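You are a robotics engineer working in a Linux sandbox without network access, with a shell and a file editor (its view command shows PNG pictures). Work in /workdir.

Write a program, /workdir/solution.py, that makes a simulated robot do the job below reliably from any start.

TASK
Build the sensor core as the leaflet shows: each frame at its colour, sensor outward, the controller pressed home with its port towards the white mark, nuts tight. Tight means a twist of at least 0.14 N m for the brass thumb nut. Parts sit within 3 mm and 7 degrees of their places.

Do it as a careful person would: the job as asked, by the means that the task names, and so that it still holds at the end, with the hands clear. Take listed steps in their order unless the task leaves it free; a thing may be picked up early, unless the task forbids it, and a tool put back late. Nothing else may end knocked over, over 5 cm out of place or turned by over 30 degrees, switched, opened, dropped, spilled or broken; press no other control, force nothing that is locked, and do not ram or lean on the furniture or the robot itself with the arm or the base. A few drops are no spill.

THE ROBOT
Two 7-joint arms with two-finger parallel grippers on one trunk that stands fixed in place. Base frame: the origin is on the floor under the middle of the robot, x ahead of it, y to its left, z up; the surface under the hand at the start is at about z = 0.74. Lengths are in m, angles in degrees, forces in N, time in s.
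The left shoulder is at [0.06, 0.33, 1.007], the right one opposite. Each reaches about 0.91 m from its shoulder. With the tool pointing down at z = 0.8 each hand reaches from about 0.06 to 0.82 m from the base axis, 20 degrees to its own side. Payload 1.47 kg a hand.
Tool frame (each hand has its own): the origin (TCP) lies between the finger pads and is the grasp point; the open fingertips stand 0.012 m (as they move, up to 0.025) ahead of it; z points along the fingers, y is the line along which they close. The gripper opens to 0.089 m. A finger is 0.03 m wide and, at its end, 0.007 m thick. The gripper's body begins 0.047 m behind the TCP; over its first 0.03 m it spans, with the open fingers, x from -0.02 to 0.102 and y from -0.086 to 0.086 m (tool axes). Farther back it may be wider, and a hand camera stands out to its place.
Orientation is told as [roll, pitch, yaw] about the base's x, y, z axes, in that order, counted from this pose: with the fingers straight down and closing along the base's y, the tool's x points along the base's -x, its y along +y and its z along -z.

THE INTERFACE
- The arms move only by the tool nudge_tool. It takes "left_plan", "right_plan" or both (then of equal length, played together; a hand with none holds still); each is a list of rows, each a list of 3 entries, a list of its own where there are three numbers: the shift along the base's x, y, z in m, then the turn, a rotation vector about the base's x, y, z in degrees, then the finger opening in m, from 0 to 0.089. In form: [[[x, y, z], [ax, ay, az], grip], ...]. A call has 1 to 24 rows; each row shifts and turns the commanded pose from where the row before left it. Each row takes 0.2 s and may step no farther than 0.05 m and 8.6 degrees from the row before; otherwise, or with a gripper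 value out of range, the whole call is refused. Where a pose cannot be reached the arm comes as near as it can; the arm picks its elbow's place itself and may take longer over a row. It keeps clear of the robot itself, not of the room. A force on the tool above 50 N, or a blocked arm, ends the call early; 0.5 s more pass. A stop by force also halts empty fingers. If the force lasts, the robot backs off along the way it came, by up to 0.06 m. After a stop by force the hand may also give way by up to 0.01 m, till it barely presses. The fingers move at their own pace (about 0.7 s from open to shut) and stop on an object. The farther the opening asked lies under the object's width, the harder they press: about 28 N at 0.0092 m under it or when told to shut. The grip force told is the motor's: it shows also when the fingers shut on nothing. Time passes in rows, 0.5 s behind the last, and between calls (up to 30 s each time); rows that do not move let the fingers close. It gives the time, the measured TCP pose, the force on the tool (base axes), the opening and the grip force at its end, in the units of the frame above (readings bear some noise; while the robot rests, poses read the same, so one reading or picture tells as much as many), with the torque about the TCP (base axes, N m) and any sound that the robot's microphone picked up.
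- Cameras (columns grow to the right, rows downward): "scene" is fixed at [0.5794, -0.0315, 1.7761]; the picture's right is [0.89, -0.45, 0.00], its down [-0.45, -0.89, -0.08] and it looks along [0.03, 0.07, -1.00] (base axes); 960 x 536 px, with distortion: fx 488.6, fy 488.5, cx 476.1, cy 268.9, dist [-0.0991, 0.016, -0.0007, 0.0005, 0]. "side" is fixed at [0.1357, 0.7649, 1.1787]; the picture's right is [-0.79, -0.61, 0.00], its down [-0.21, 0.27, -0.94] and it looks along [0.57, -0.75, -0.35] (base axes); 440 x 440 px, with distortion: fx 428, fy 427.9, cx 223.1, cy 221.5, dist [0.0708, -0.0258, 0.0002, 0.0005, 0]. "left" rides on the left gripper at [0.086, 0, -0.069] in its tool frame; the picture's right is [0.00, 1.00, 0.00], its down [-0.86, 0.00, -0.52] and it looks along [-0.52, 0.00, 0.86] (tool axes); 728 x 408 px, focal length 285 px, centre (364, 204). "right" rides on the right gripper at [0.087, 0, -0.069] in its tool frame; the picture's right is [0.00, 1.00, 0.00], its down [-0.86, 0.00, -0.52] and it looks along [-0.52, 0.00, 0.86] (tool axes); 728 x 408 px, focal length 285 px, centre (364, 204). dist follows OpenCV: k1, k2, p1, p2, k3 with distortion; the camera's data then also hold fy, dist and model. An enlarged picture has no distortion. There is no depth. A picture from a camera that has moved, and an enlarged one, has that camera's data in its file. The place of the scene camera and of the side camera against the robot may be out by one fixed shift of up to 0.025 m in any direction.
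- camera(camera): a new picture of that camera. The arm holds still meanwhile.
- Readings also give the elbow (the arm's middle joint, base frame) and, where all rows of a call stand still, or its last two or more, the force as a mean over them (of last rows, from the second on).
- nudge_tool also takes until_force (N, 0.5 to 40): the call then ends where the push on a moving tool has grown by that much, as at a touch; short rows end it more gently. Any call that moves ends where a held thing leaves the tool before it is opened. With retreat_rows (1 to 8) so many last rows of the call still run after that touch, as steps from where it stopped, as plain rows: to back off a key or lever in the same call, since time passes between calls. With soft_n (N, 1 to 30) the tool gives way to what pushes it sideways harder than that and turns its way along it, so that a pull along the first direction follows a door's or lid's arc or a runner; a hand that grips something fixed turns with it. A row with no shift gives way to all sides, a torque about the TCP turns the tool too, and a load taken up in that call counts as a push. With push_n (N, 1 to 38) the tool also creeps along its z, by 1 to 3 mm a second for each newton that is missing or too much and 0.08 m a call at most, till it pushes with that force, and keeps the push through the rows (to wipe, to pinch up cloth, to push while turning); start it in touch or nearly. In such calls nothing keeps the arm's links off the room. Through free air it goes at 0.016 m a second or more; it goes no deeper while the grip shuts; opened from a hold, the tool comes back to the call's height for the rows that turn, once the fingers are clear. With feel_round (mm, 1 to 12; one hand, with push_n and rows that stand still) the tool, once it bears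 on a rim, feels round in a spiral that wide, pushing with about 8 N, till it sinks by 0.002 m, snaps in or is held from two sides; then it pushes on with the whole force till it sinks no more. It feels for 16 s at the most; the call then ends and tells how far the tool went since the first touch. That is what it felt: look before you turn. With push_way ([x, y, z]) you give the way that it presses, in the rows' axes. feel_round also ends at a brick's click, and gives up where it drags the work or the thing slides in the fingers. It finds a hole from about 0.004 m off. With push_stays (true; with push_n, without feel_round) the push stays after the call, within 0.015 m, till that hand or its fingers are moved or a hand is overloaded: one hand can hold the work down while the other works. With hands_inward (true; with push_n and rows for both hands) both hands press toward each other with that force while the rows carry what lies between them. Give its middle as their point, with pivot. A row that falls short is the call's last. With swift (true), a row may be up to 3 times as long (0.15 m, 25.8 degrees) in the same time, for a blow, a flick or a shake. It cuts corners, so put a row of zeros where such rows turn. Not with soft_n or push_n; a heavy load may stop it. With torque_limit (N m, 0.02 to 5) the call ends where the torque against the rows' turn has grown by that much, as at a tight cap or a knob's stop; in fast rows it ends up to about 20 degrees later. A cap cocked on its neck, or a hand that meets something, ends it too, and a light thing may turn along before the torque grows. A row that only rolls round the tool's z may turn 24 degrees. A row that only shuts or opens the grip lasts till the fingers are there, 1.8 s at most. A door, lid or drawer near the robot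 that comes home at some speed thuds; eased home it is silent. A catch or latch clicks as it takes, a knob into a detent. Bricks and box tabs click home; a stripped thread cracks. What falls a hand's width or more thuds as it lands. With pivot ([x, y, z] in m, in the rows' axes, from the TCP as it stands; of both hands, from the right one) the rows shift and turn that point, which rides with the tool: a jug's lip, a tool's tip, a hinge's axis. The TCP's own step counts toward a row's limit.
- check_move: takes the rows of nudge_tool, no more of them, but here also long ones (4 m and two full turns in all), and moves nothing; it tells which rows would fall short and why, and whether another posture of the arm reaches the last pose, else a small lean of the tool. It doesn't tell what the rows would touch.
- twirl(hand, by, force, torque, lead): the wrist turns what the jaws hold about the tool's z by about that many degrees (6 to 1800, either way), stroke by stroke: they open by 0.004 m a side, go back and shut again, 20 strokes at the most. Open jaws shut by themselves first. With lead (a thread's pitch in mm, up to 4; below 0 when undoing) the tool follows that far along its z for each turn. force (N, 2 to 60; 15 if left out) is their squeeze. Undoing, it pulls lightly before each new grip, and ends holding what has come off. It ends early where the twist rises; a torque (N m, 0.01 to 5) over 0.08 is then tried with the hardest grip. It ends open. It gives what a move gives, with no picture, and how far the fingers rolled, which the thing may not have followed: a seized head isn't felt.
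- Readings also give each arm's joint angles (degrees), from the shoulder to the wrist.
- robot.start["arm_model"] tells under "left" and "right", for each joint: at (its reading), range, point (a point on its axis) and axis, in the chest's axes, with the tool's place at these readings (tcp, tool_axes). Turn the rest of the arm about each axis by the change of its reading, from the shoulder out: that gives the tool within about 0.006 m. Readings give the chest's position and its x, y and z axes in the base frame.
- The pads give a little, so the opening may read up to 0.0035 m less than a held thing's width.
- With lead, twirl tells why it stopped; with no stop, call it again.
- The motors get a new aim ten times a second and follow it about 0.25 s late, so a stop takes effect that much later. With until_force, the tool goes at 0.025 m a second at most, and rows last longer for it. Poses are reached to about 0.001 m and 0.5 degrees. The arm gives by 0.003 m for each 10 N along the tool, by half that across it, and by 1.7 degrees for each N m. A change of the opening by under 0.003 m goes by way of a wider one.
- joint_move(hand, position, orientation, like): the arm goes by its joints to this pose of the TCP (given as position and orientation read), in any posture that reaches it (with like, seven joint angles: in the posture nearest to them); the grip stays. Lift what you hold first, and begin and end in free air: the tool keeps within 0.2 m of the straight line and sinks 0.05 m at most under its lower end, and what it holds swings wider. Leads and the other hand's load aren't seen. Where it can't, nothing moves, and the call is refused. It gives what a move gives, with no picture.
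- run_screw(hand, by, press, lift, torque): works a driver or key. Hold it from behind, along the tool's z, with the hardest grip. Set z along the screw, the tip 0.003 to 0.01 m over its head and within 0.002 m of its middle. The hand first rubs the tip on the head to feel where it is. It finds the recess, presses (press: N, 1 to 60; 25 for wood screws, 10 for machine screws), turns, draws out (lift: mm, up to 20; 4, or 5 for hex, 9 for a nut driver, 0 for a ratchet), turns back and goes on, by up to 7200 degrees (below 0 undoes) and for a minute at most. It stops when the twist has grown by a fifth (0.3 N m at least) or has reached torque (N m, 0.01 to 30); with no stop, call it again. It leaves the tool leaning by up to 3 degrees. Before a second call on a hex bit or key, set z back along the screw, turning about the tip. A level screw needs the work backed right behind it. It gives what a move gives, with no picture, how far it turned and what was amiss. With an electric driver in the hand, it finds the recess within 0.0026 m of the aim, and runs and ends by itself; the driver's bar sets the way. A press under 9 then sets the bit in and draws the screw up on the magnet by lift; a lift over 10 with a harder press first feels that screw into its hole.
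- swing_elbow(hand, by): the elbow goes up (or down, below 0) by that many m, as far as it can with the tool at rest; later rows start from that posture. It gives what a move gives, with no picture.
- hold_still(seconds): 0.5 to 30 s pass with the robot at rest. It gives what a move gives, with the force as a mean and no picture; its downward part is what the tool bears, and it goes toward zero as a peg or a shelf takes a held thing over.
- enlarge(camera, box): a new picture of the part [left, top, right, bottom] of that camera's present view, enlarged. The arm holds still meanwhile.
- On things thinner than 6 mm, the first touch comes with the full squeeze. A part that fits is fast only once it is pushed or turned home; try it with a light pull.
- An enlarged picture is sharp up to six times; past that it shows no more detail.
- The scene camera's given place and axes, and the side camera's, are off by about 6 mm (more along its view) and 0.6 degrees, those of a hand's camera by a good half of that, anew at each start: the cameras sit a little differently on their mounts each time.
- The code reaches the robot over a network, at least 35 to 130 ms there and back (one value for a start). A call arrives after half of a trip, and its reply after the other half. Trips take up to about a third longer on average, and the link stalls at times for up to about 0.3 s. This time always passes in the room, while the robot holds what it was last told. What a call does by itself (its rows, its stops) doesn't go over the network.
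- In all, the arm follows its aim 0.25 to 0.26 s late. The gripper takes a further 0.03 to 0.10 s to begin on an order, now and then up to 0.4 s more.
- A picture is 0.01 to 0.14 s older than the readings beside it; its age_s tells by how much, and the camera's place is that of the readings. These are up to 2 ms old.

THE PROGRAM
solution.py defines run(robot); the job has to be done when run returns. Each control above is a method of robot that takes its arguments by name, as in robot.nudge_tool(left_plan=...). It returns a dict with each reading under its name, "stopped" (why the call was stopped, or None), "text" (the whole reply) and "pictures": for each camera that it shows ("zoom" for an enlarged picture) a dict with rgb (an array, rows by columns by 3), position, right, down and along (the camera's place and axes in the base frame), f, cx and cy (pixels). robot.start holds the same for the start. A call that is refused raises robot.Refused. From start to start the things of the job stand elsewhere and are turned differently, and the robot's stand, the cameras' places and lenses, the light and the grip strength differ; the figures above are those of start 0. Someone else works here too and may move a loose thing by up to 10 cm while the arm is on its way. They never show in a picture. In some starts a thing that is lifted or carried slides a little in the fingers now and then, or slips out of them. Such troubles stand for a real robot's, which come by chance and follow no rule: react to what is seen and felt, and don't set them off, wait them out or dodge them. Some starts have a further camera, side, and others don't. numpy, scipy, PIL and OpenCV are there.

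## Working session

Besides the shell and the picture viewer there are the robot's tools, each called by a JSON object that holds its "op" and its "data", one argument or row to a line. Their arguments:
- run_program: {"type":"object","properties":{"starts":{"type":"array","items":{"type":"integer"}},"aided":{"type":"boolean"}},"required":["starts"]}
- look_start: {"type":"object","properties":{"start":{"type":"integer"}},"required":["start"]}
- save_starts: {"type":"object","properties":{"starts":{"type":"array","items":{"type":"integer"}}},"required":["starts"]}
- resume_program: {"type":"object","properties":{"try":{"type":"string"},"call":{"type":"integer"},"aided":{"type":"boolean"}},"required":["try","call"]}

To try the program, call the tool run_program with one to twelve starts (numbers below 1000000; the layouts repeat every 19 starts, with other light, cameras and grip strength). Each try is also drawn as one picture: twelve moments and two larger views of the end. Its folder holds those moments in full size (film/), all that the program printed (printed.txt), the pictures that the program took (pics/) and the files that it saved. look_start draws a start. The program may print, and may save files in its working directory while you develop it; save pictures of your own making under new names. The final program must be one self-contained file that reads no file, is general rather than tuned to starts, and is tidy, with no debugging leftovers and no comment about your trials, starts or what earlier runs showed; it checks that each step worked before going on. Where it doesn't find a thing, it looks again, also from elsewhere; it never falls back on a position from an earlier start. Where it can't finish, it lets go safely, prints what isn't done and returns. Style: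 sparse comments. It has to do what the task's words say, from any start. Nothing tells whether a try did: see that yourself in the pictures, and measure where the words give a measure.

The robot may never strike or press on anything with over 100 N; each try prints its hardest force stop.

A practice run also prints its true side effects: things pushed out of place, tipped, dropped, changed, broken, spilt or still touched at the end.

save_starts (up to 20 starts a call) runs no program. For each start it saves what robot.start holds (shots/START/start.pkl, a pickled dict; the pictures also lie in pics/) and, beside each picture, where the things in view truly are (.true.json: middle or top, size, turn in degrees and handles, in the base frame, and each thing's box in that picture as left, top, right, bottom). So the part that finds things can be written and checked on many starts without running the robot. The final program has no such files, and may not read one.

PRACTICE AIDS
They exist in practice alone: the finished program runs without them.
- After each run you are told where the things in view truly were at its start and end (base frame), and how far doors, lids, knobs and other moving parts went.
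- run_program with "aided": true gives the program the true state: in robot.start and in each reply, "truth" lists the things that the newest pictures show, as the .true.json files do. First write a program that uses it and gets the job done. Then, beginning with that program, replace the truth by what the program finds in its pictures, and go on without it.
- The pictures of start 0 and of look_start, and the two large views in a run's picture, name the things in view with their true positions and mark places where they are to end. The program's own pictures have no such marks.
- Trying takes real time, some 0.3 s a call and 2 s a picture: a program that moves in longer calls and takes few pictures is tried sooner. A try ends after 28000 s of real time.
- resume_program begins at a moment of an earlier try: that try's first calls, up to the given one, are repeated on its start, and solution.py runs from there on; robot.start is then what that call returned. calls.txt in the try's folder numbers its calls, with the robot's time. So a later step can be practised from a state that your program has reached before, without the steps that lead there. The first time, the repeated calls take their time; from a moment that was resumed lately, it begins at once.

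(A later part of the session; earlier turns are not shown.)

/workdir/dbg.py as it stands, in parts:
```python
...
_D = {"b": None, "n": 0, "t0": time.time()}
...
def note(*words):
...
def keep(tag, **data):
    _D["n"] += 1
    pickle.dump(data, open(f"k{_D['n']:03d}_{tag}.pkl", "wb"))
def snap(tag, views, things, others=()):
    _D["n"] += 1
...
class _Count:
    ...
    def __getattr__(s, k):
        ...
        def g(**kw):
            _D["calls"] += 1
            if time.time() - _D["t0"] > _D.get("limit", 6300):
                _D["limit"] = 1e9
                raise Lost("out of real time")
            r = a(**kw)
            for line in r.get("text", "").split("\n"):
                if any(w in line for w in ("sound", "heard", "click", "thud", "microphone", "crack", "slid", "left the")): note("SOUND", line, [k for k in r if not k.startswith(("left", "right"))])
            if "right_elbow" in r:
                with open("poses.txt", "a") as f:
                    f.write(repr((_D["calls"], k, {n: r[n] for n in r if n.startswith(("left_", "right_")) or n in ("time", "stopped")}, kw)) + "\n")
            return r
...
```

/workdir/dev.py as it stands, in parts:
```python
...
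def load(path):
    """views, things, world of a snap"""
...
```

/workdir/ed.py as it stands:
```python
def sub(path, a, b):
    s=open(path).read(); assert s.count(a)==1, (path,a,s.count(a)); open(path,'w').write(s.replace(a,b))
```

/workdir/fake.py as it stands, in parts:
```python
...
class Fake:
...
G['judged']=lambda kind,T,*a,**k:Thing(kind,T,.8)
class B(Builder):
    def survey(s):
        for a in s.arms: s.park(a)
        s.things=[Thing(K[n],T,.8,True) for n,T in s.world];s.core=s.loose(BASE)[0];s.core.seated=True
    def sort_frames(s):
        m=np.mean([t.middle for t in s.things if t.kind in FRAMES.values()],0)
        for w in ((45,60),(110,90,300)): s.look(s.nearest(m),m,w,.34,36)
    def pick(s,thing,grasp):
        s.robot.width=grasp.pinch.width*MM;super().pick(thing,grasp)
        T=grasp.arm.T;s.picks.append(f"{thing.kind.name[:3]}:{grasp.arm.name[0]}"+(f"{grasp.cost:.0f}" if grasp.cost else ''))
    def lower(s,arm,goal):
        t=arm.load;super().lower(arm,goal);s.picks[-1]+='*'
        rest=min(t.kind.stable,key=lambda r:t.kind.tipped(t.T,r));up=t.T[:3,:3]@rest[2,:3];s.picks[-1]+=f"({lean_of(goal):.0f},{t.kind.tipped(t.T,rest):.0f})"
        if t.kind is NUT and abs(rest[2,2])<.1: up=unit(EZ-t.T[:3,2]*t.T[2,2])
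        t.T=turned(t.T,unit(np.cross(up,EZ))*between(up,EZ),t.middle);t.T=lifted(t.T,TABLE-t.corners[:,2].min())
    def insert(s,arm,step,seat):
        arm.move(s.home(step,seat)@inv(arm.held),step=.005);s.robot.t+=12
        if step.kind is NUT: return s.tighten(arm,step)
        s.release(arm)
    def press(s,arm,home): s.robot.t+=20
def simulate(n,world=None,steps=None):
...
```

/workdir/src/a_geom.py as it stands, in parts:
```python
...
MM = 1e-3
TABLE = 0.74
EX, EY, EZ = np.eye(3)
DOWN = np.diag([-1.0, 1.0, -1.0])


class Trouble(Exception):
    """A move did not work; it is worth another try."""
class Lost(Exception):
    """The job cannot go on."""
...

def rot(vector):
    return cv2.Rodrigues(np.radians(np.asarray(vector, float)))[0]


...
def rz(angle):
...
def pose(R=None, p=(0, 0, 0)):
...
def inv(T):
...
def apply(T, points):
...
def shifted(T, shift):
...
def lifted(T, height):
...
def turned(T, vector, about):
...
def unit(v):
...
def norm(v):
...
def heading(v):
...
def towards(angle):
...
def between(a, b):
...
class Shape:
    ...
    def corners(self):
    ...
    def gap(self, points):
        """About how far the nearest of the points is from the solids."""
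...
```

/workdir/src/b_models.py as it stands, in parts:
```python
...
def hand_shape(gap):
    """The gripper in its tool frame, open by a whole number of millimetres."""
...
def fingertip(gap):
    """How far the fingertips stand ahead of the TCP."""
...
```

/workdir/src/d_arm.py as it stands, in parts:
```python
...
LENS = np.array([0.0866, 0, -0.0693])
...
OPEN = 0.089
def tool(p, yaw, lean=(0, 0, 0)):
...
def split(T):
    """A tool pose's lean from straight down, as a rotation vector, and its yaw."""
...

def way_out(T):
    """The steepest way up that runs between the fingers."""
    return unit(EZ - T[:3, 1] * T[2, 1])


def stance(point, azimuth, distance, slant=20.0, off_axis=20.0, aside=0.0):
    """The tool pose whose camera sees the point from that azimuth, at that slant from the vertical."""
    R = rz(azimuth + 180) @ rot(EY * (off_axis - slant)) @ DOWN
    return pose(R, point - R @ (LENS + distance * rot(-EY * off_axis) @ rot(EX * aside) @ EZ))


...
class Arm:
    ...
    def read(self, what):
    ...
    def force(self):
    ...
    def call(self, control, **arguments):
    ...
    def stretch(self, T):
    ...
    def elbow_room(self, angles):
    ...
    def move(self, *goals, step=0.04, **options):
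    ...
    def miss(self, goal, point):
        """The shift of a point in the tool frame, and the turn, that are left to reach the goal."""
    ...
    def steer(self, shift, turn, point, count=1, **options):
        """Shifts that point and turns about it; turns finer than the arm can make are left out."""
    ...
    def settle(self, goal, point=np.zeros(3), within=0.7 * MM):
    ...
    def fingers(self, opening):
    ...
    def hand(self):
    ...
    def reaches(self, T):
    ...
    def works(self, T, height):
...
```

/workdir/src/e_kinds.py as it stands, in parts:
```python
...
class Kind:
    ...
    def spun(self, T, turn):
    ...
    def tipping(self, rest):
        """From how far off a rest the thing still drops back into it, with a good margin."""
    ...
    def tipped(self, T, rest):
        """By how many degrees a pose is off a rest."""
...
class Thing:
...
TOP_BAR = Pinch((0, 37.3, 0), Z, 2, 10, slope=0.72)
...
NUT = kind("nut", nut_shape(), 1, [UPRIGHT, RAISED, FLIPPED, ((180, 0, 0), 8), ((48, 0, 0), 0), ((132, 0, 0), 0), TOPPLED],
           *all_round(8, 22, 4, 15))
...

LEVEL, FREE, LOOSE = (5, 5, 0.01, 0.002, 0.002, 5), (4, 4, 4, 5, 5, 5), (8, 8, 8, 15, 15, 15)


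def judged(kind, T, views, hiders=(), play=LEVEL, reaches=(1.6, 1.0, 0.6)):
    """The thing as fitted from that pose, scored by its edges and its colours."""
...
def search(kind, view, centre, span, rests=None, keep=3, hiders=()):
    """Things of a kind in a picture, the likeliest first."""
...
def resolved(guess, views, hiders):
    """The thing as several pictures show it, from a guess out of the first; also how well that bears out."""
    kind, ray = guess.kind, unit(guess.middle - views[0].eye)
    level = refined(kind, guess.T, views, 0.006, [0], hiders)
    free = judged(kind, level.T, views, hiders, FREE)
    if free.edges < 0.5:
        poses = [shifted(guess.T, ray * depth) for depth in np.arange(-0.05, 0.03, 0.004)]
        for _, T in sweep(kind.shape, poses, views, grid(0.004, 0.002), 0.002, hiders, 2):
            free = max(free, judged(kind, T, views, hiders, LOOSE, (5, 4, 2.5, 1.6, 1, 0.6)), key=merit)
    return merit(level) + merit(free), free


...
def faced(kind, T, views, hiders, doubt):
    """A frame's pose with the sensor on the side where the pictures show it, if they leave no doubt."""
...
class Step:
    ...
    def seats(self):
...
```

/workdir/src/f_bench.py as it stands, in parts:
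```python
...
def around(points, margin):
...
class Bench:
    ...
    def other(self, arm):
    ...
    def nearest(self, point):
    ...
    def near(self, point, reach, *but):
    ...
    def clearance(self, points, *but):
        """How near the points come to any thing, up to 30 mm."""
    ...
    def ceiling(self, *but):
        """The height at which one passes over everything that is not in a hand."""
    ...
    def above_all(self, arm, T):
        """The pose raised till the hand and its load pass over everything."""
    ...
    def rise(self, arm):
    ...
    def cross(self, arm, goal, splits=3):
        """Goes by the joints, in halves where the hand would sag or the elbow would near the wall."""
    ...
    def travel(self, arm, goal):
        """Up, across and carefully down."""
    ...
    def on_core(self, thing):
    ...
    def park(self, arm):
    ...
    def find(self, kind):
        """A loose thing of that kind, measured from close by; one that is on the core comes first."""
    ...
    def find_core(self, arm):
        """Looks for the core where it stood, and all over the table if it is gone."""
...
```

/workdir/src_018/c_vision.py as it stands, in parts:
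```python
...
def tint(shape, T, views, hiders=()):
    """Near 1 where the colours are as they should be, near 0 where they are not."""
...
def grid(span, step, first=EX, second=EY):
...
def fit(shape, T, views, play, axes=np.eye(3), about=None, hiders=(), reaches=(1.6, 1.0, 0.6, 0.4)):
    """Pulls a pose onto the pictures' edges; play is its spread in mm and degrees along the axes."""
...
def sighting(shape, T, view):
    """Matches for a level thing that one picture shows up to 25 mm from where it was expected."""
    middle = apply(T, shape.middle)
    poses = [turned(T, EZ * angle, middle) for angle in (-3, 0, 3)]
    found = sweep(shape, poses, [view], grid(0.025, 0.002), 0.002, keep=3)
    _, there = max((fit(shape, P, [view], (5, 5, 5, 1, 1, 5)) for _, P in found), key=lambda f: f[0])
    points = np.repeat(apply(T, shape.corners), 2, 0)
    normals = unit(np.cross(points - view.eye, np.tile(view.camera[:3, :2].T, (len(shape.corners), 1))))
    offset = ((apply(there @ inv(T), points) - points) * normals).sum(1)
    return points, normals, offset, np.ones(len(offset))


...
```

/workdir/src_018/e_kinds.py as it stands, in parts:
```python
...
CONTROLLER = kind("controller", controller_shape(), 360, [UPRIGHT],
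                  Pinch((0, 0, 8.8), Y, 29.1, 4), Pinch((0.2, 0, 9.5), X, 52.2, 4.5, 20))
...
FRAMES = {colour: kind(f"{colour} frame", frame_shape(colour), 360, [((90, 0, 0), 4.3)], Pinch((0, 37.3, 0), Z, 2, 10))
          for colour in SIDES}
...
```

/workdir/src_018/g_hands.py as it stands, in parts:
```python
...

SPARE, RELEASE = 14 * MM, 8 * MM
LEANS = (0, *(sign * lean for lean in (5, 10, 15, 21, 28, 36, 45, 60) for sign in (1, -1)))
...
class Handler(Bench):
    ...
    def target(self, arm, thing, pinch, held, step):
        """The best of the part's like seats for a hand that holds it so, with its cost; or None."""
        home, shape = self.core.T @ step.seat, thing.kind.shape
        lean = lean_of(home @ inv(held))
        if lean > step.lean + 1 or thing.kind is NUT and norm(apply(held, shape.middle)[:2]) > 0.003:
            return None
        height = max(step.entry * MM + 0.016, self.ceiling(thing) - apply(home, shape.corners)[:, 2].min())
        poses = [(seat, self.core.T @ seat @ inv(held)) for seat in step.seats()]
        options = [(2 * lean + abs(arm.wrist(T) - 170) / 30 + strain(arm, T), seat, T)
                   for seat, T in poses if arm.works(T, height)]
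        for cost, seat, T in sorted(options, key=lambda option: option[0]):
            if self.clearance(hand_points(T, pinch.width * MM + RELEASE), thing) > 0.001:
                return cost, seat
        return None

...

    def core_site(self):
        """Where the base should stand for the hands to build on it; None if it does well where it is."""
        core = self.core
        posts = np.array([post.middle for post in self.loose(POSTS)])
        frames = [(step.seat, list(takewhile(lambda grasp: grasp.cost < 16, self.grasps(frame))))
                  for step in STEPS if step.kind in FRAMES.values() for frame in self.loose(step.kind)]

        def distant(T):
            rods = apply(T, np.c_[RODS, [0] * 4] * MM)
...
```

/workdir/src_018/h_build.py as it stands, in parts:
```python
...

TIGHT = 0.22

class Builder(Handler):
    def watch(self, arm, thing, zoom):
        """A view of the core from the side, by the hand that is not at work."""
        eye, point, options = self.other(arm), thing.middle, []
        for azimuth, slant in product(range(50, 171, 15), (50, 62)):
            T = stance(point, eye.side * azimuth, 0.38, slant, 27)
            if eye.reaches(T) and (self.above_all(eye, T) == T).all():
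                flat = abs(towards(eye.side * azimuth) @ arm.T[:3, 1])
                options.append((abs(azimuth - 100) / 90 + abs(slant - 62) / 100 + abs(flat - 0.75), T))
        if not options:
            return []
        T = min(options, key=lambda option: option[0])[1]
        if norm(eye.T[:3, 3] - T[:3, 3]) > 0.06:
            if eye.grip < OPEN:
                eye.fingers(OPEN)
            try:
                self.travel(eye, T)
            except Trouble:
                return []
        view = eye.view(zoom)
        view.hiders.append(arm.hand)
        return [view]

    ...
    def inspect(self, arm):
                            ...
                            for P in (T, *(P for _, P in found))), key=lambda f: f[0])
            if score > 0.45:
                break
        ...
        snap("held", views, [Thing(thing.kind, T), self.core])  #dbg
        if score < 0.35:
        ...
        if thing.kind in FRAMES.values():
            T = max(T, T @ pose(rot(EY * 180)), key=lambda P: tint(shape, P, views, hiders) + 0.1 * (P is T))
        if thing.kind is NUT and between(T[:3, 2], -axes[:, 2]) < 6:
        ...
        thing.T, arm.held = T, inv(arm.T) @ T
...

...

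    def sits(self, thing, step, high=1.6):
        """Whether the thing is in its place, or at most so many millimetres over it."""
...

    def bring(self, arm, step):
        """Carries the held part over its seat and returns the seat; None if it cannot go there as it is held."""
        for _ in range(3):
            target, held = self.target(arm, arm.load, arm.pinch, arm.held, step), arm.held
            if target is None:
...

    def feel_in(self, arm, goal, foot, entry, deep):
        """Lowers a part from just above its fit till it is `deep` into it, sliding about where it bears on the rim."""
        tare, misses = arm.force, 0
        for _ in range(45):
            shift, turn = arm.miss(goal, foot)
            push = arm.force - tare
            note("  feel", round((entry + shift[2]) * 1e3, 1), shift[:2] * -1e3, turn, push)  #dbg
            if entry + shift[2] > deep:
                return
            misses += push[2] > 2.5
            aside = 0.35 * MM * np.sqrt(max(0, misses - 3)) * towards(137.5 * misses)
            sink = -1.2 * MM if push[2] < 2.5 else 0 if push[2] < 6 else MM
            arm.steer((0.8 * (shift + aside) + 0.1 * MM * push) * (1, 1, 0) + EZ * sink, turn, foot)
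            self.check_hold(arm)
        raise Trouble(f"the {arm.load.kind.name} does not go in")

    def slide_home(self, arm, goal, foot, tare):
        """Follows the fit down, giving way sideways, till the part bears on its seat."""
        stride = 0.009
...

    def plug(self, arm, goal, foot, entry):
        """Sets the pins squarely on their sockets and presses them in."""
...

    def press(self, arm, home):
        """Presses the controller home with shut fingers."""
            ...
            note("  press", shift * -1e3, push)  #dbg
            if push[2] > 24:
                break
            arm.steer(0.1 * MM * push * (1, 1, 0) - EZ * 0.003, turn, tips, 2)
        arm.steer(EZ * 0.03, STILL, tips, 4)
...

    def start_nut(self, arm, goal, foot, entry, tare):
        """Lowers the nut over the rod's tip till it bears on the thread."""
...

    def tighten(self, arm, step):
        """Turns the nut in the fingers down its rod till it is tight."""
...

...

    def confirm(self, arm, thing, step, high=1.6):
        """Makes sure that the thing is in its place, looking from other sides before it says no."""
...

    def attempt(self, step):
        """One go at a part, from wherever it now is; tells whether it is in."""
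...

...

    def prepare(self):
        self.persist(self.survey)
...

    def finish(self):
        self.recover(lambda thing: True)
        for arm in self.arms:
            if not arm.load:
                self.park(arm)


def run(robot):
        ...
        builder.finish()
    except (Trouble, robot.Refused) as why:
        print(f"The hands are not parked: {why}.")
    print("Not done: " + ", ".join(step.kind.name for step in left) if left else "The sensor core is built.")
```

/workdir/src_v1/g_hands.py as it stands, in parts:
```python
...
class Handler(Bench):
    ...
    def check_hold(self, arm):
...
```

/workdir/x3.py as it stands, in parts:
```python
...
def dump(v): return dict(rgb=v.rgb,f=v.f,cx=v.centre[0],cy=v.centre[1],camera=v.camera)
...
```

```bash
cd /workdir && cat > e20.py <<'EOF'
from ed import sub
import re
p='src/g_hands.py'
s=open(p).read()
a=s.index('SPARE, RELEASE'); b=s.index('    def core_site(self):')
new='''RELEASE = 8 * MM
LEANS = (0, *(sign * lean for lean in (5, 10, 15, 21, 28, 36, 45, 60) for sign in (1, -1)))
STILL = np.zeros(3)


@dataclass(eq=False)
class Grasp:
    """`held` is the thing's pose in the tool frame."""
    arm: Arm
    pinch: Pinch
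    held: np.ndarray
    cost: float = 0


def hold_of(arm):
    return Grasp(arm, arm.pinch, arm.held)


def lean_of(T):
    return between(T[:3, 2], -EZ)


def hand_points(T, opening):
    points = apply(T, hand_shape(round(min(opening, OPEN) / MM)).skin)
    return points[points[:, 2] < TABLE + 0.16]


def lowest(T, pinch):
    """The height over the table of the hand's lowest corner."""
    return apply(T, hand_shape(round(pinch.width)).corners)[:, 2].min() - TABLE


def strain(arm, T):
    return 40 * max(0, arm.stretch(T) - 0.4)


class Handler(Bench):
    """Picks things up and puts them down."""

    def __init__(self, robot):
        super().__init__(robot)
        self.tried = []

    def grasps(self, thing):
        """The ways in which a hand can reach round the thing as it lies, the plainest first."""
        up, height, ways = thing.T[2, :3], self.ceiling(thing) - thing.corners[:, 2].min(), []
        for pinch in thing.kind.pinches:
            slope, shares = abs(up @ pinch.across), (1, 0.55, 0) if pinch.depth else (1,)
            if slope < pinch.slope:
                ways += [(abs(lean) + 40 * (1 - share) + 2 * abs(aside) + pinch.cost + 60 * max(0, slope - 0.15),
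                          pinch, flip * np.array(pinch.across), lean, share, aside)
                         for flip, lean, share, aside in product((1, -1), LEANS, shares, (0, 5, -5, 10, -10))]
        for cost, pinch, y, lean, share, aside in sorted(ways, key=first):
            z = rot(y * lean) @ unit(y * (y @ up) - up)
            held = pinch.held(y, z, share, aside)
            T = thing.T @ inv(held)
            if lowest(T, pinch) > 0.0015 if pinch.depth else lowest(T, pinch) > 0 and abs(z[2]) > 0.6:
                yield from (Grasp(arm, pinch, held, cost) for arm in self.arms if arm.works(T, height))

    def room(self, thing, grasp):
        """The open hand's distance from the other things, or -1 if it would be on the thing itself."""
        points = hand_points(thing.T @ inv(grasp.held), grasp.pinch.opening)
        if thing.kind.shape.gap(apply(inv(thing.T), points)) < 0.001:
            return -1
        return self.clearance(points, thing)

    def target(self, grasp, thing, step):
        """The cost of the best of the part's like seats for a hand that holds it so, and that seat; or None."""
        arm, pinch, held, shape = grasp.arm, grasp.pinch, grasp.held, thing.kind.shape
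        home = self.core.T @ step.seat
        lean = lean_of(home @ inv(held))
        if lean > step.lean + 1 or not pinch.depth or lowest(home @ inv(held), pinch) < 0.0125:
            return None
        if thing.kind is NUT and norm(apply(held, shape.middle)[:2]) > 0.003:
            return None
        height = max(step.entry * MM + 0.016, self.ceiling(thing) - apply(home, shape.corners)[:, 2].min())
        poses = [(seat, self.core.T @ seat @ inv(held)) for seat in step.seats()]
        options = [(2 * lean + abs(arm.wrist(T) - 170) / 30 + strain(arm, T), seat, T)
                   for seat, T in poses if arm.works(T, height)]
        for cost, seat, T in sorted(options, key=first):
            if self.clearance(hand_points(T, pinch.width * MM + RELEASE), thing) > 0.001:
                return cost, seat
        return None

    def passing(self, grasp, thing, step):
        """How a frame held by its side goes over to the other hand: the cost, its pose and the new grasp; or None."""
        giver, taker, options = grasp.arm, self.other(grasp.arm), []
        for flip in () if grasp.pinch.depth else (1, -1):
            taken = Grasp(taker, TOP_BAR, TOP_BAR.held(flip * EZ, -EY))
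            onward, a, b = self.target(taken, thing, step), grasp.held[2, :3], taken.held[2, :3]
            if onward is None or not 70 < between(a, b) < 125:
                continue
            along, up = unit(a - b), -unit(a + b)
            for x, y, turn in product((0.45, 0.55), (0, 0.1, -0.1), range(-60, 61, 20)):
                T = pose(rz(turn - 90 * giver.side) @ [along, np.cross(up, along), up], (x, y, TABLE + 0.21))
                hands = [(way.arm, T @ inv(way.held)) for way in (grasp, taken)]
                ours, theirs = (apply(P, [-0.1 * EZ, LENS]) for _, P in hands)
                apart = np.linalg.norm(ours[:, None] - theirs, axis=-1).min()
                if apart > 0.16 and all(arm.reaches(P) and arm.reaches(backed(P, 0.1)) for arm, P in hands):
                    cost = sum(abs(arm.wrist(P) - 180) / 30 + strain(arm, P) for arm, P in hands)
                    options.append((onward[0] + cost + abs(turn) / 5 + 300 * max(0, 0.22 - apart), T, taken))
        return min(options, key=first, default=None)

    def laying(self, grasp, thing, step=None):
        """The best way to lay down a thing held so: the cost, and the tool's pose over the origin."""
        kind, held, options = thing.kind, grasp.held, []
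        upright = np.degrees(np.arctan2(*(held[:3, :3] @ kind.rests[0][2, :3])[[0, 2]] * (1, -1)))
        for lean in (*np.outer([*range(-45, 71, 5), np.clip(upright, -45, 70)], EY), EX * 60, EX * -60):
            T = pose(rot(lean) @ DOWN)
            part = T @ held
            low = apply(part, kind.shape.corners)[:, 2].min()
            fall = max(0, low + 0.0015 - TABLE - lowest(T, grasp.pinch))
            off, rest = min(((kind.tipped(part, rest), rest) for rest in kind.stable), key=first)
            cost = norm(lean) / 2 + abs(lean[0]) + 2 * off + 8000 * fall + 3 * kind.tipped(rest, kind.rests[0])
            options.append((cost + 1000 * (fall > 0.004 or off > kind.tipping(rest) - 2),
                            shifted(T, (*-apply(part, kind.shape.middle)[:2], TABLE + fall - low))))
        return min(options, key=first)

    def choose(self, thing, step, detours=True):
        """A grasp that takes the thing to its seat, or else to the other hand or to where it can be gripped anew."""
        kind, best = thing.kind, (np.inf, None, thing.T)
        poses = [thing.T, kind.spun(thing.T, kind.swap)] if kind.swap else [thing.T]
        ways = [(0, self.target), (60, self.passing), (100, self.laying)]
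        for (detour, way), T in product(ways if detours else ways[:1], poses):
            thing.T = T
            for grasp in takewhile(lambda grasp: grasp.cost + detour < best[0], self.grasps(thing)):
                onward = way(grasp, thing, step)
                if onward is None:
                    continue
                cost = grasp.cost + detour + onward[0] + strain(grasp.arm, T @ inv(grasp.held))
                cost += 25 * sum(np.abs(grasp.held - held).max() < 0.1 for held in self.tried)
                if cost < best[0] and (room := self.room(thing, grasp)) > 0.0015:
                    best = min(best, (cost + 4000 * max(0, 0.008 - room), grasp, T), key=first)
        _, grasp, thing.T = best
        if grasp is None:
            raise Trouble(f"the {kind.name} cannot be gripped where it lies")
        note("grasp", grasp.arm.name, round(best[0]), grasp.cost, grasp.pinch, thing.T @ inv(grasp.held))  #dbg
        return grasp

    def approach(self, thing, grasp):
        self.rise(grasp.arm)
        grasp.arm.fingers(grasp.pinch.opening)
        self.travel(grasp.arm, self.above_all(grasp.arm, backed(thing.T @ inv(grasp.held), 0.05)))

    def pick(self, thing, grasp):
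        self.park(self.other(grasp.arm))
        self.approach(thing, grasp)
        view = grasp.arm.view(around(thing.corners, 0.008))
        score, T = fit(thing.kind.shape, thing.T, [view], (1, 1, 0.01, 0.01, 0.01, 0.5),
                       hiders=self.near(thing.middle, 0.1, thing))
        note("before pick", score, (T - thing.T)[:3, 3] * 1e3)  #dbg
        snap("pick", [view], [Thing(thing.kind, T)])  #dbg
        if score < (0.18 if grasp.pinch is TOP_BAR else 0.3):
            raise Trouble(f"the {thing.kind.name} is no longer where it was")
        thing.T = T
        self.grip(thing, grasp)

    def grip(self, thing, grasp):
        """Brings the open fingers round the thing and closes them."""
        arm, pinch = grasp.arm, grasp.pinch
        self.tried.append(grasp.held)
        goal, tips = thing.T @ inv(grasp.held), EZ * fingertip(pinch.width * MM)
        out = way_out(goal)
        over = min(0.03, (thing.corners @ out).max() + 0.006 - (apply(goal, arm.hand[0].corners) @ out).min())
        stopped = arm.move(backed(goal, over), step=0.01, until_force=8)
        if not stopped:
            arm.settle(backed(goal, over), tips, 0.001)
            stopped = arm.steer(*arm.miss(backed(goal, 0.001), tips), tips, int(over / 0.003) + 1, until_force=6)
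        if stopped and arm.miss(goal, tips)[0] @ out < -0.002:
            raise Trouble(f"the fingers met something beside the {thing.kind.name}")
        arm.settle(goal, tips)
        if not pinch.depth:
            arm.steer(-0.005 * out, STILL, tips, 8, until_force=3)
        note("at grasp", *arm.miss(goal, tips), arm.force)  #dbg
        arm.fingers(0)
        note("gripped", arm.gap * 1e3, arm.force)  #dbg
        if not -0.0045 < arm.gap - pinch.width * MM < 0.003 or arm.gap < 0.0006:
            raise Trouble(f"the fingers did not close on the {thing.kind.name}")
        held = inv(arm.T) @ thing.T
        across, centre = held[:3, :3] @ pinch.across, apply(held, np.array(pinch.centre) * MM)
        held = turned(held, np.degrees(np.cross(across, EY * np.sign(across[1]))), centre)
        arm.load, arm.pinch, arm.held = thing, pinch, shifted(held, -EY * centre[1])

    def lift(self, arm, height=0.025):
        """Lifts the held thing; a nut that its thread has caught must not take the core along."""
        for _ in range(6 if arm.load.kind is NUT and self.on_core(arm.load) else 0):
            arm.move(lifted(arm.aim, 0.002))
            if arm.force[2] < -3:
                raise Trouble("the nut is caught on its rod")
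        stopped = arm.move(lifted(arm.aim, height), step=0.005, until_force=25)
        note("lifted", arm.gap * 1e3, arm.force)  #dbg
        self.check_hold(arm)
        if stopped:
            raise Trouble(f"the {arm.load.kind.name} does not come free")

    def release(self, arm):
        arm.load.T = arm.T @ arm.held
        arm.load = None
        self.withdraw(arm, arm.pinch.width * MM + RELEASE)

    def withdraw(self, arm, opening):
        arm.fingers(opening)
        arm.move(backed(arm.aim, 0.03), step=0.008)
        self.rise(arm)

    def lower(self, arm, goal):
        """Brings a held thing from just over the table down on to it and lets go."""
        self.check_hold(arm)
        arm.settle(lifted(goal, 0.015), within=0.0015)
        if not arm.steer(-EZ * 0.018, STILL, STILL, 12, until_force=4):
            arm.steer(-EZ * 0.004, STILL, STILL, 3, until_force=4)
        note("laid", *arm.miss(goal, np.zeros(3)), arm.force)  #dbg
        self.release(arm)

    def set_down(self, arm):
        """Lays the held thing on a free spot that both hands reach."""
        self.park(self.other(arm))
        thing, options = arm.load, []
        _, laying = self.laying(hold_of(arm), thing)
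        for x, y in product(np.arange(0.36, 0.68, 0.02), np.arange(-0.36, 0.37, 0.02)):
            spot = np.array([x, y, TABLE + 0.005])
            room = self.clearance(spot + grid(thing.kind.shape.radius + 0.02, 0.008), thing)
            if room > 0.004:
                far = max(norm(other.shoulder - spot) for other in self.arms)
                options.append((0.5 * norm(spot - thing.middle) + 3 * max(0, far - 0.66) - 6 * room, x, y))
        for _, x, y in sorted(options)[:80]:
            azimuth = heading((x, y, 0) - arm.shoulder)
            for wrist in (90, 60, 120, 270, 240, 300, 180, 35):
                T = pose(rz(azimuth + arm.side * wrist), (x, y, 0)) @ laying
                if arm.works(T, 0.14) and self.clearance(hand_points(T, arm.pinch.opening), thing) > 0.012:
                    self.travel(arm, lifted(T, 0.015))
                    return self.lower(arm, T)
        raise Trouble(f"there is no room to lay the {thing.kind.name} down")

    def pass_over(self, giver, T, grasp):
        """Holds the thing out in that pose for the other hand to take."""
        thing, taker = giver.load, grasp.arm
        self.park(taker)
        self.travel(giver, T @ inv(giver.held))
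        self.check_hold(giver)
        self.travel(taker, backed(thing.T @ inv(grasp.held), 0.1))
        views = [arm.view(around(thing.corners, 0.02)) for arm in self.arms]
        self.check_hold(giver)
        seen = judged(thing.kind, thing.T, views, [arm.hand for arm in self.arms], LOOSE, WIDE)
        note("to pass", seen, seen.edges, "was", thing)  #dbg
        snap("pass", views, [seen])  #dbg
        if seen.edges < 0.35:
            raise Trouble(f"the {thing.kind.name} cannot be made out in the fingers")
        thing.T, giver.held = seen.T, inv(giver.T) @ seen.T
        taker.fingers(grasp.pinch.opening)
        self.grip(thing, grasp)
        giver.load = None
        giver.fingers(giver.pinch.opening)
        giver.move(backed(giver.aim, 0.1), step=0.015)
        self.park(giver)

    def regrip(self, arm, step):
        passing = self.passing(hold_of(arm), arm.load, step)
        return self.pass_over(arm, *passing[1:]) if passing else self.set_down(arm)

'''
s=s[:a]+new+s[b:]
open(p,'w').write(s)

sub('src/a_geom.py','''def rot(vector):''','''def first(option):
    return option[0]


def rot(vector):''')
sub('src/d_arm.py','''def stance(point''','''def backed(T, distance):
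    return shifted(T, way_out(T) * distance)


def stance(point''')
sub('src/d_arm.py','''def way_out(T):
    """The steepest way up that runs between the fingers."""
    return unit(EZ - T[:3, 1] * T[2, 1])
''','''def way_out(T):
    """The steepest way up that runs between the fingers."""
    return unit(EZ - T[:3, 1] * T[2, 1])
''')
sub('src/e_kinds.py','(8, 8, 8, 15, 15, 15)\n','(8, 8, 8, 15, 15, 15)\nWIDE = 5, 4, 2.5, 1.6, 1, 0.6\n')
sub('src/e_kinds.py','LOOSE, (5, 4, 2.5, 1.6, 1, 0.6))','LOOSE, WIDE)')
import glob
for f in glob.glob('src/*.py'):
    t=open(f).read()
    t2=t.replace('key=lambda option: option[0]','key=first').replace('key=lambda f: f[0]','key=first')
    if t2!=t: open(f,'w').write(t2)
EOF
python3 e20.py; grep -n "\bfirst\b" src/*.py | grep -v "key=first" | cut -c1-170
```

```text
src/a_geom.py:28:def first(option):
src/a_geom.py:162:                point, first, second = (rot(-EY * up * b)[:, 0] for b in (a, max(a - 7.5, 0), min(a + 7.5, 90)))
src/a_geom.py:164:                self.edge(R @ (middle - EY * half), R @ (middle + EY * half), R @ first, R @ second, True)
src/a_geom.py:237:        first, second = (ray * rows[:, 6:9]).sum(1) > 0.02, (ray * rows[:, 9:12]).sum(1) > 0.02
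src/a_geom.py:238:        keep = np.where(rows[:, 12] > 0, first ^ second, first | second)
src/c_vision.py:222:def grid(span, step, first=EX, second=EY):
src/c_vision.py:224:    return np.array([a * first + b * second for a in line for b in line if np.hypot(a, b) <= span * 1.1])
src/d_arm.py:72:        """Angles near the given ones that reach the goal with the first joint kept; or None."""
src/e_kinds.py:154:    """Things of a kind in a picture, the likeliest first."""
src/e_kinds.py:169:    """The thing as several pictures show it, from a guess out of the first; also how well that bears out."""
src/f_bench.py:180:        first = 30 + (arm.side * (heading(thing.T[:3, 2]) + 45 - heading(arm.shoulder - thing.middle)) - 30) % 90
src/f_bench.py:181:        return (first, first + 12, first - 12), (first + 90, first + 75, (first + 270) % 360, first + 180), 44
src/f_bench.py:220:        """A loose thing of that kind, measured from close by; one that is on the core comes first."""
src/g_hands.py:48:        """The ways in which a hand can reach round the thing as it lies, the plainest first."""
```

```bash
cd /workdir && cat > e21.py <<'EOF'
from ed import sub
import glob
sub('src/a_geom.py','''def first(option):
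    return option[0]


''','')
sub('src/a_geom.py','takewhile\n','takewhile\nfrom operator import itemgetter\n')
sub('src/a_geom.py','DOWN = np.diag([-1.0, 1.0, -1.0])\n','DOWN = np.diag([-1.0, 1.0, -1.0])\nFIRST = itemgetter(0)\n')
for f in glob.glob('src/*.py'):
    t=open(f).read();open(f,'w').write(t.replace('key=first','key=FIRST'))
p='src/h_build.py'
sub(p,'TIGHT = 0.22','TIGHT, TIGHT_ENOUGH = 0.2, 0.16')
sub(p,'''                options.append((abs(azimuth - 100) / 90 + abs(slant - 62) / 100 + abs(flat - 0.75), T))''',
'''                askew = 4 * max(0, 0.6 - flat) if thing.kind in FRAMES.values() else abs(flat - 0.75)
                options.append((abs(azimuth - 100) / 90 + abs(slant - 62) / 100 + askew, T))''')
sub(p,'''            T = max(T, T @ pose(rot(EY * 180)), key=lambda P: tint(shape, P, views, hiders) + 0.1 * (P is T))''',
'''            T = faced(thing.kind, T, views, hiders, 0.15)''')
sub(p,'def sits(self, thing, step, high=1.6):','def sits(self, thing, step, high=1.8):')
sub(p,'def confirm(self, arm, thing, step, high=1.6):','def confirm(self, arm, thing, step, high=1.8):')
sub(p,'target, held = self.target(arm, arm.load, arm.pinch, arm.held, step), arm.held','target, held = self.target(hold_of(arm), arm.load, step), arm.held')
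s=open(p).read()
a=s.index('    def feel_in(');b=s.index('    def slide_home(')
s=s[:a]+'''    def feel_in(self, arm, goal, foot, entry, deep):
        """Lowers a part till it is `deep` in its fit, sliding about where it bears on the rim; the goal as felt."""
        tare, misses = arm.force, 0
        for _ in range(45):
            shift, turn = arm.miss(goal, foot)
            push = arm.force - tare
            note("  feel", round((entry + shift[2]) * 1e3, 1), shift[:2] * -1e3, turn, push)  #dbg
            if entry + shift[2] > deep:
                return goal
            if push[2] > 2.5:
                misses, goal = misses + 1, shifted(goal, 0.07 * MM * push * (1, 1, 0))
            aside = 0.35 * MM * np.sqrt(max(0, misses - 3)) * towards(137.5 * misses)
            sink = -1.2 * MM if push[2] < 2.5 else 0 if push[2] < 6 else MM
            arm.steer((0.8 * (shift + aside) + 0.1 * MM * push) * (1, 1, 0) + EZ * sink, turn, foot)
            self.check_hold(arm)
        raise Trouble(f"the {arm.load.kind.name} does not go in")

'''+s[b:]
a=s.index('    def plug(');b=s.index('    def press(')
s=s[:a]+'''    def peck(self, arm, goal, foot, entry, tare):
        """Sets the pins squarely on their sockets."""
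        for _ in range(30):
            shift, turn = arm.miss(goal, foot)
            push = arm.force - tare
            note("  peck", round((entry + shift[2]) * 1e3, 1), shift[:2] * -1e3, turn, push)  #dbg
            if norm(shift[:2]) < 0.5 * MM and (push[2] > 2.5 or entry + shift[2] > 0.002):
                return
            arm.steer(0.7 * shift * (1, 1, 0) + EZ * (1.5 * MM if push[2] > 2 else -MM), turn, foot)

    def plug(self, arm, goal, foot, entry, tare):
        """Pushes the controller in till it snaps; begins anew a little to the side if the pins skid."""
        arm.heard = ""
        for count in range(6):
            spot = shifted(goal, 0.5 * MM * np.sqrt(count) * towards(137.5 * count))
            self.peck(arm, spot, foot, entry, tare)
            for _ in range(25):
                shift, turn = arm.miss(spot, foot)
                push = arm.force - tare
                note("  plug", round((entry + shift[2]) * 1e3, 1), shift[:2] * -1e3, turn, push, arm.read("torque"))  #dbg
                if entry + shift[2] < 0.002 and (norm(shift[:2]) > 1.2 * MM or push[2] > 15):
                    break
                if push[2] > (14 if "snap" in arm.heard else 19) or shift[2] > 0.001:
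                    return
                arm.steer(0.1 * MM * push * (1, 1, 0) - EZ * 0.002, turn, foot)
            arm.steer(EZ * 0.006, STILL, foot, 2)
            self.check_hold(arm)
        raise Trouble("the controller does not go in")

'''+s[b:]
s=s.replace('''            if push[2] > 24:
                break
''','''            if push[2] > (12 if "snap" in arm.heard else 22):
                break
''').replace('''        arm.fingers(0)
        self.travel(arm, lifted(goal, 0.012))''','''        arm.heard = ""
        arm.fingers(0)
        self.travel(arm, lifted(goal, 0.012))''')
a=s.index('    def tighten(');b=s.index('    def confirm(')
s=s[:a]+'''    def tighten(self, arm, step, runs):
        """Turns the nut in the fingers down its rod till it is tight; a run is so many degrees with such a squeeze."""
        nut, arm.load, twist = arm.load, None, 0
        nut.T = self.home(step)
        place = (nut.T @ inv(arm.held))[:3, 3] + EZ * 0.001
        for by, squeeze in runs:
            why = arm.call("twirl", hand=arm.name, by=by, force=squeeze, lead=1, torque=TIGHT)["stopped"] or ""
            note("twirl", arm.T, arm.wrist(arm.T), arm.readings.get("fingers rolled"), why)  #dbg
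            slip = re.search(r"about (\\d+\\.\\d+) N m", why)
            twist = TIGHT if "torque asked for" in why else max(twist, float(slip[1]) if slip else 0)
            arm.aim = arm.T
            arm.fingers(0.034)
            if twist > TIGHT - 0.015 or why and not slip:
                break
            arm.settle(tool(place, split(arm.T)[1]))
        self.withdraw(arm, 0.034)
        if twist < TIGHT_ENOUGH:
            self.core.measured = False
            raise Trouble("the nut is not tight")

    def insert(self, arm, step, seat):
        thing, entry = arm.load, step.entry * MM
        goal = self.home(step, seat) @ inv(arm.held)
        foot = apply(arm.held, (0, -0.03, 0) if thing.kind in FRAMES.values() else STILL)
        arm.steer(*arm.miss(lifted(goal, entry + 0.003), foot), foot, 4, until_force=6)
        arm.settle(lifted(goal, entry + 0.002), foot)
        self.check_hold(arm)
        tare = arm.force
        if thing.kind is CONTROLLER:
            self.plug(arm, goal, foot, entry, tare)
        elif thing.kind is NUT:
            self.start_nut(arm, self.feel_in(arm, goal, foot, entry, 0.002), foot, entry, tare)
            return self.tighten(arm, step, [(1800, 15)] + [(900, 60)] * 3)
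        else:
            self.slide_home(arm, self.feel_in(arm, goal, foot, entry, min(0.003, entry - 0.0022)), foot, tare)
        self.release(arm)

'''+s[b:]
a=s.index('    def attempt(');b=s.index('    def prepare(')
s=s[:a]+'''    def begun(self, thing, step):
        """Whether a part that no hand holds is on its way into its place already."""
        if thing.kind is not NUT:
            return self.sits(thing, step, step.entry if thing.kind is CONTROLLER else 1.8)
        off = apply(inv(self.home(step)), thing.T[:3, 3])
        return norm(off[:2]) < 0.006 and -0.003 < off[2] < step.entry * MM and thing.T[2, 2] > 0.95

    def fetch(self, step):
        """Finds the part and lifts it, unless it is begun already; the hand for it, and the part."""
        thing = self.find(step.kind)
        begun = self.begun(thing, step)
        if begun and thing.kind is not NUT:
            return self.nearest(thing.middle), thing
        if begun:
            thing.T = lifted(self.home(step), thing.T[2, 3] - self.home(step)[2, 3])
        grasp = self.choose(thing, step, detours=not begun)
        self.pick(thing, grasp)
        if begun:
            self.tighten(grasp.arm, step, [(900, 60)] * 4)
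        else:
            self.lift(grasp.arm)
        return grasp.arm, thing

    def attempt(self, step):
        """One go at a part, from wherever it now is; tells whether it is in."""
        arm = next((arm for arm in self.arms if arm.load), None)
        if not self.core.measured:
            eye = self.other(arm) if arm else self.nearest(self.core.middle)
            self.find_core(eye)
            self.park(eye)
        arm, thing = (arm, arm.load) if arm else self.fetch(step)
        arm.heard = ""
        if arm.load:
            seat = self.bring(arm, step)
            if seat is None:
                self.regrip(arm, step)
                return False
            self.insert(arm, step, seat)
        if thing.kind is CONTROLLER:
            self.confirm(arm, thing, step, step.entry + 1)
            if "snap" not in arm.heard or not self.sits(thing, step, 0.8):
                self.press(arm, self.home(step))
        self.confirm(arm, thing, step)
        thing.seated = True
        return True

    def free(self, arm, lay_down):
        """Gets a hand clear of the work; it lets go of what does not come free."""
        arm.aim = arm.T
        if arm.load:
            try:
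                self.check_hold(arm)
                self.lift(arm)
                self.rise(arm)
                return lay_down(arm.load) and self.set_down(arm)
            except Trouble as trouble:
                print(f"Also, {trouble}.")
            if arm.load and arm.load.corners[:, 2].min() > self.ceiling() - 0.01:
                return
        if not arm.parked:
            arm.load = None
            self.withdraw(arm, max(arm.grip, arm.gap + RELEASE * (not arm.grip)))
            self.park(arm)

    def recover(self, lay_down):
        for arm in sorted(self.arms, key=lambda arm: arm.load is not None):
            try:
                self.free(arm, lay_down)
            except Trouble as trouble:
                print(f"Also, {trouble}.")

    def persist(self, action, *arguments, tries=4):
        """Repeats an action till it goes through; a part is gripped anew after every second failure."""
        self.tried = []
        for count in range(tries):
            try:
                if action(*arguments) is not False:
                    return
            except Trouble as trouble:
                print(f"Trying again: {trouble}.")
                note("TROUBLE", trouble)  #dbg
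                self.recover(lambda thing: thing is self.core
                             or count % 2 and (count > 5 or thing.kind not in FRAMES.values()))
        raise Lost("trying again did not help")

'''+s[b:]
s=s.replace('''
    def finish(self):
        self.recover(lambda thing: True)
        for arm in self.arms:
            if not arm.load:
                self.park(arm)
''','''
    def finish(self):
        """Lays down whatever is still held and takes both hands away."""
        for _ in range(2):
            self.recover(lambda thing: True)
''').replace('tries=9','tries=12').replace('''    except (Trouble, robot.Refused) as why:
        print(f"The hands''','''    except robot.Refused as why:
        print(f"The hands''')
open(p,'w').write(s)
sub('dbg.py','''            for line in r.get("text", "").split("\\n"):''','''            if r.get("truth"): _D["truth"] = r["truth"]
            for line in r.get("text", "").split("\\n"):''')
sub('dbg.py','''    pickle.dump(data, open(f"k{_D['n']:03d}_{tag}.pkl", "wb"))
    note(''','''    data["truth"] = _D.get("truth")
    pickle.dump(data, open(f"k{_D['n']:03d}_{tag}.pkl", "wb"))
    note(''')
sub('fake.py',"class B(Builder):","G['resolved']=lambda g,*a:(1,g)\nG['oriented']=lambda t,*a:t\nG['faced']=lambda k,T,*a:T\nG['judged']=lambda kind,T,*a,**k:Thing(kind,T,.8,edges=.8)\nclass B(Builder):")
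sub('fake.py',"return s.tighten(arm,step)","return s.tighten(arm,step,[(1800,15)])")
EOF
python3 e21.py && ./mk && (time python3 fake.py 0 1 2 3 4) 2>&1 | cut -c1-260
```

```text
0 t=1909 calls=426 swings=155 room=2 j7=160 sag=4 near=0.18 cpu=44 bas:l*(0,0) bat:l mot:l20 dec:r20 con:l48*(28,0) con:l pos:r pos:r pos:r pos:r blu:l gre:l red:l yel:l top:l5 nut:l nut:r nut:r15*(10,5) nut:l nut:r46*(20,0) nut:l
1 t=1535 calls=348 swings=131 room=12 j7=147 sag=0 near=0.12 cpu=24 bas:r*(0,0) bat:r mot:r dec:r con:l5 pos:r pos:r pos:r pos:r blu:l gre:l red:l yel:l top:l nut:r nut:r nut:r
2 t=1913 calls=430 swings=159 room=4 j7=157 sag=5 near=0.21 cpu=58 bas:l*(0,0) bat:l23 mot:r dec:r con:l10*(10,0) con:l pos:r pos:r pos:r pos:r blu:l gre:l red:l yel:l top:l nut:r nut:r60*(70,10) nut:r30*(70,10) nut:l nut:r nut:r
3 t=1758 calls=365 swings=147 room=-143 j7=162 sag=0 near=0.13 cpu=23 bat:l mot:l dec:r5 con:l pos:l pos:r pos:r pos:r blu:l gre:l red:l yel:l top:l nut:l nut:l nut:r nut:r
4 t=1774 calls=371 swings=140 room=3 j7=164 sag=7 near=0.19 cpu=28 bat:r mot:l dec:r20 con:l pos:r pos:r pos:r pos:r blu:l gre:l red:l yel:l top:l nut:r nut:r nut:r nut:r38*(48,0) nut:r

real	2m58.584s
user	2m57.163s
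sys	0m0.500s
```

```bash
cd /workdir && cat > t22.py <<'EOF'
import sys,traceback
from fake import *
import fake
oc=Fake.check
def check(s,a,q):
    oc(s,a,q)
    if a.side<0 and s.swings>6 and a.elbow_room(q)<-0.01 and s.calls!=getattr(s,'last',0):
        s.last=s.calls
        print('room',round(a.elbow_room(q)*1e3),s.calls,np.round(q),[f.name for f in traceback.extract_stack()[3:-2]])
Fake.check=check
oj=Fake.joint_move
def jm(s,**k):
    n=s.near;r=oj(s,**k)
    if s.near<n and s.near<0.16: print('near',s.near,k['hand'],np.round(k['position'],2),[f.name for f in traceback.extract_stack()[3:-2]],[np.round(a.T[:3,3],2) for a in s.b.arms])
    return r
Fake.joint_move=jm
simulate(int(sys.argv[1]))
EOF
(python3 t22.py 3 | cut -c1-250 | head -12) & (python3 t22.py 1 | cut -c1-250| head); wait
```

```text
near 0.13344860326498656 left [0.56 0.38 1.08] ['attempt', 'bring', 'inspect', 'views', 'watch', 'travel', 'cross', 'swing'] [array([0.56, 0.38, 1.08]), array([0.46, 0.18, 0.95])]
near 0.13319023824124923 left [0.27 0.46 1.02] ['attempt', 'fetch', 'find', 'locate', 'look', 'park', 'travel', 'cross', 'swing'] [array([0.27, 0.46, 1.02]), array([0.46, 0.18, 0.89])]
near 0.1268195922165753 left [0.46 0.36 1.08] ['attempt', 'bring', 'inspect', 'views', 'watch', 'travel', 'cross', 'swing'] [array([0.46, 0.36, 1.08]), array([0.37, 0.16, 0.95])]
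room -11 230 [  12.  -72.   32.  153.   29.   73. -156.] ['attempt', 'bring', 'inspect', 'views', 'watch', 'travel', 'cross', 'cross', 'cross', 'swing', 'call', 'jm']
room -51 231 [  22.  -69.   35.  152.   27.   66. -151.] ['attempt', 'bring', 'inspect', 'views', 'watch', 'travel', 'cross', 'cross', 'cross', 'cross', 'swing', 'call', 'jm']
room -77 232 [  31.  -60.   38.  150.   18.   57. -144.] ['attempt', 'bring', 'inspect', 'views', 'watch', 'travel', 'cross', 'cross', 'cross', 'cross', 'swing', 'call', 'jm']
room -117 237 [ 93. -37.  -3. 144. -39.  62. -99.] ['attempt', 'confirm', 'views', 'watch', 'travel', 'cross', 'swing', 'call', 'jm']
room -93 238 [ 93. -32.  -6. 154. -47.  50. -89.] ['attempt', 'fetch', 'find', 'locate', 'look', 'park', 'travel', 'cross', 'cross', 'cross', 'cross', 'swing', 'call', 'jm']
room -72 239 [  30.  -61.   48.  160.   29.   47. -145.] ['attempt', 'fetch', 'find', 'locate', 'look', 'park', 'travel', 'cross', 'cross', 'cross', 'cross', 'swing', 'call', 'jm']
room -46 240 [  21.  -73.   44.  161.   38.   61. -154.] ['attempt', 'fetch', 'find', 'locate', 'look', 'park', 'travel', 'cross', 'cross', 'cross', 'swing', 'call', 'jm']
3 t=1758 calls=365 swings=147 room=-143 j7=162 sag=0 near=0.13 cpu=26 bat:l mot:l dec:r5 con:l pos:l pos:r pos:r pos:r blu:l gre:l red:l yel:l top:l nut:l nut:l nut:r nut:r
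near 0.1333357272864275 right [ 0.54 -0.25  1.05] ['attempt', 'bring', 'inspect', 'views', 'watch', 'travel', 'cross', 'swing'] [array([ 0.5 , -0.03,  0.93]), array([ 0.54, -0.25,  1.05])]
near 0.12897342393230848 right [ 0.31 -0.33  1.02] ['attempt', 'fetch', 'find', 'locate', 'look', 'park', 'travel', 'cross', 'swing'] [array([ 0.5 , -0.03,  0.89]), array([ 0.31, -0.33,  1.02])]
near 0.1246453003093291 right [ 0.62 -0.31  1.05] ['attempt', 'bring', 'inspect', 'views', 'watch', 'travel', 'cross', 'swing'] [array([ 0.58, -0.09,  0.93]), array([ 0.62, -0.31,  1.05])]
near 0.11553984227420745 right [ 0.31 -0.33  1.02] ['attempt', 'fetch', 'find', 'locate', 'look', 'park', 'travel', 'cross', 'swing'] [array([ 0.58, -0.09,  0.89]), array([ 0.31, -0.33,  1.02])]
1 t=1535 calls=348 swings=131 room=12 j7=147 sag=0 near=0.12 cpu=28 bas:r*(0,0) bat:r mot:r dec:r con:l5 pos:r pos:r pos:r pos:r blu:l gre:l red:l yel:l top:l nut:r nut:r nut:r
```

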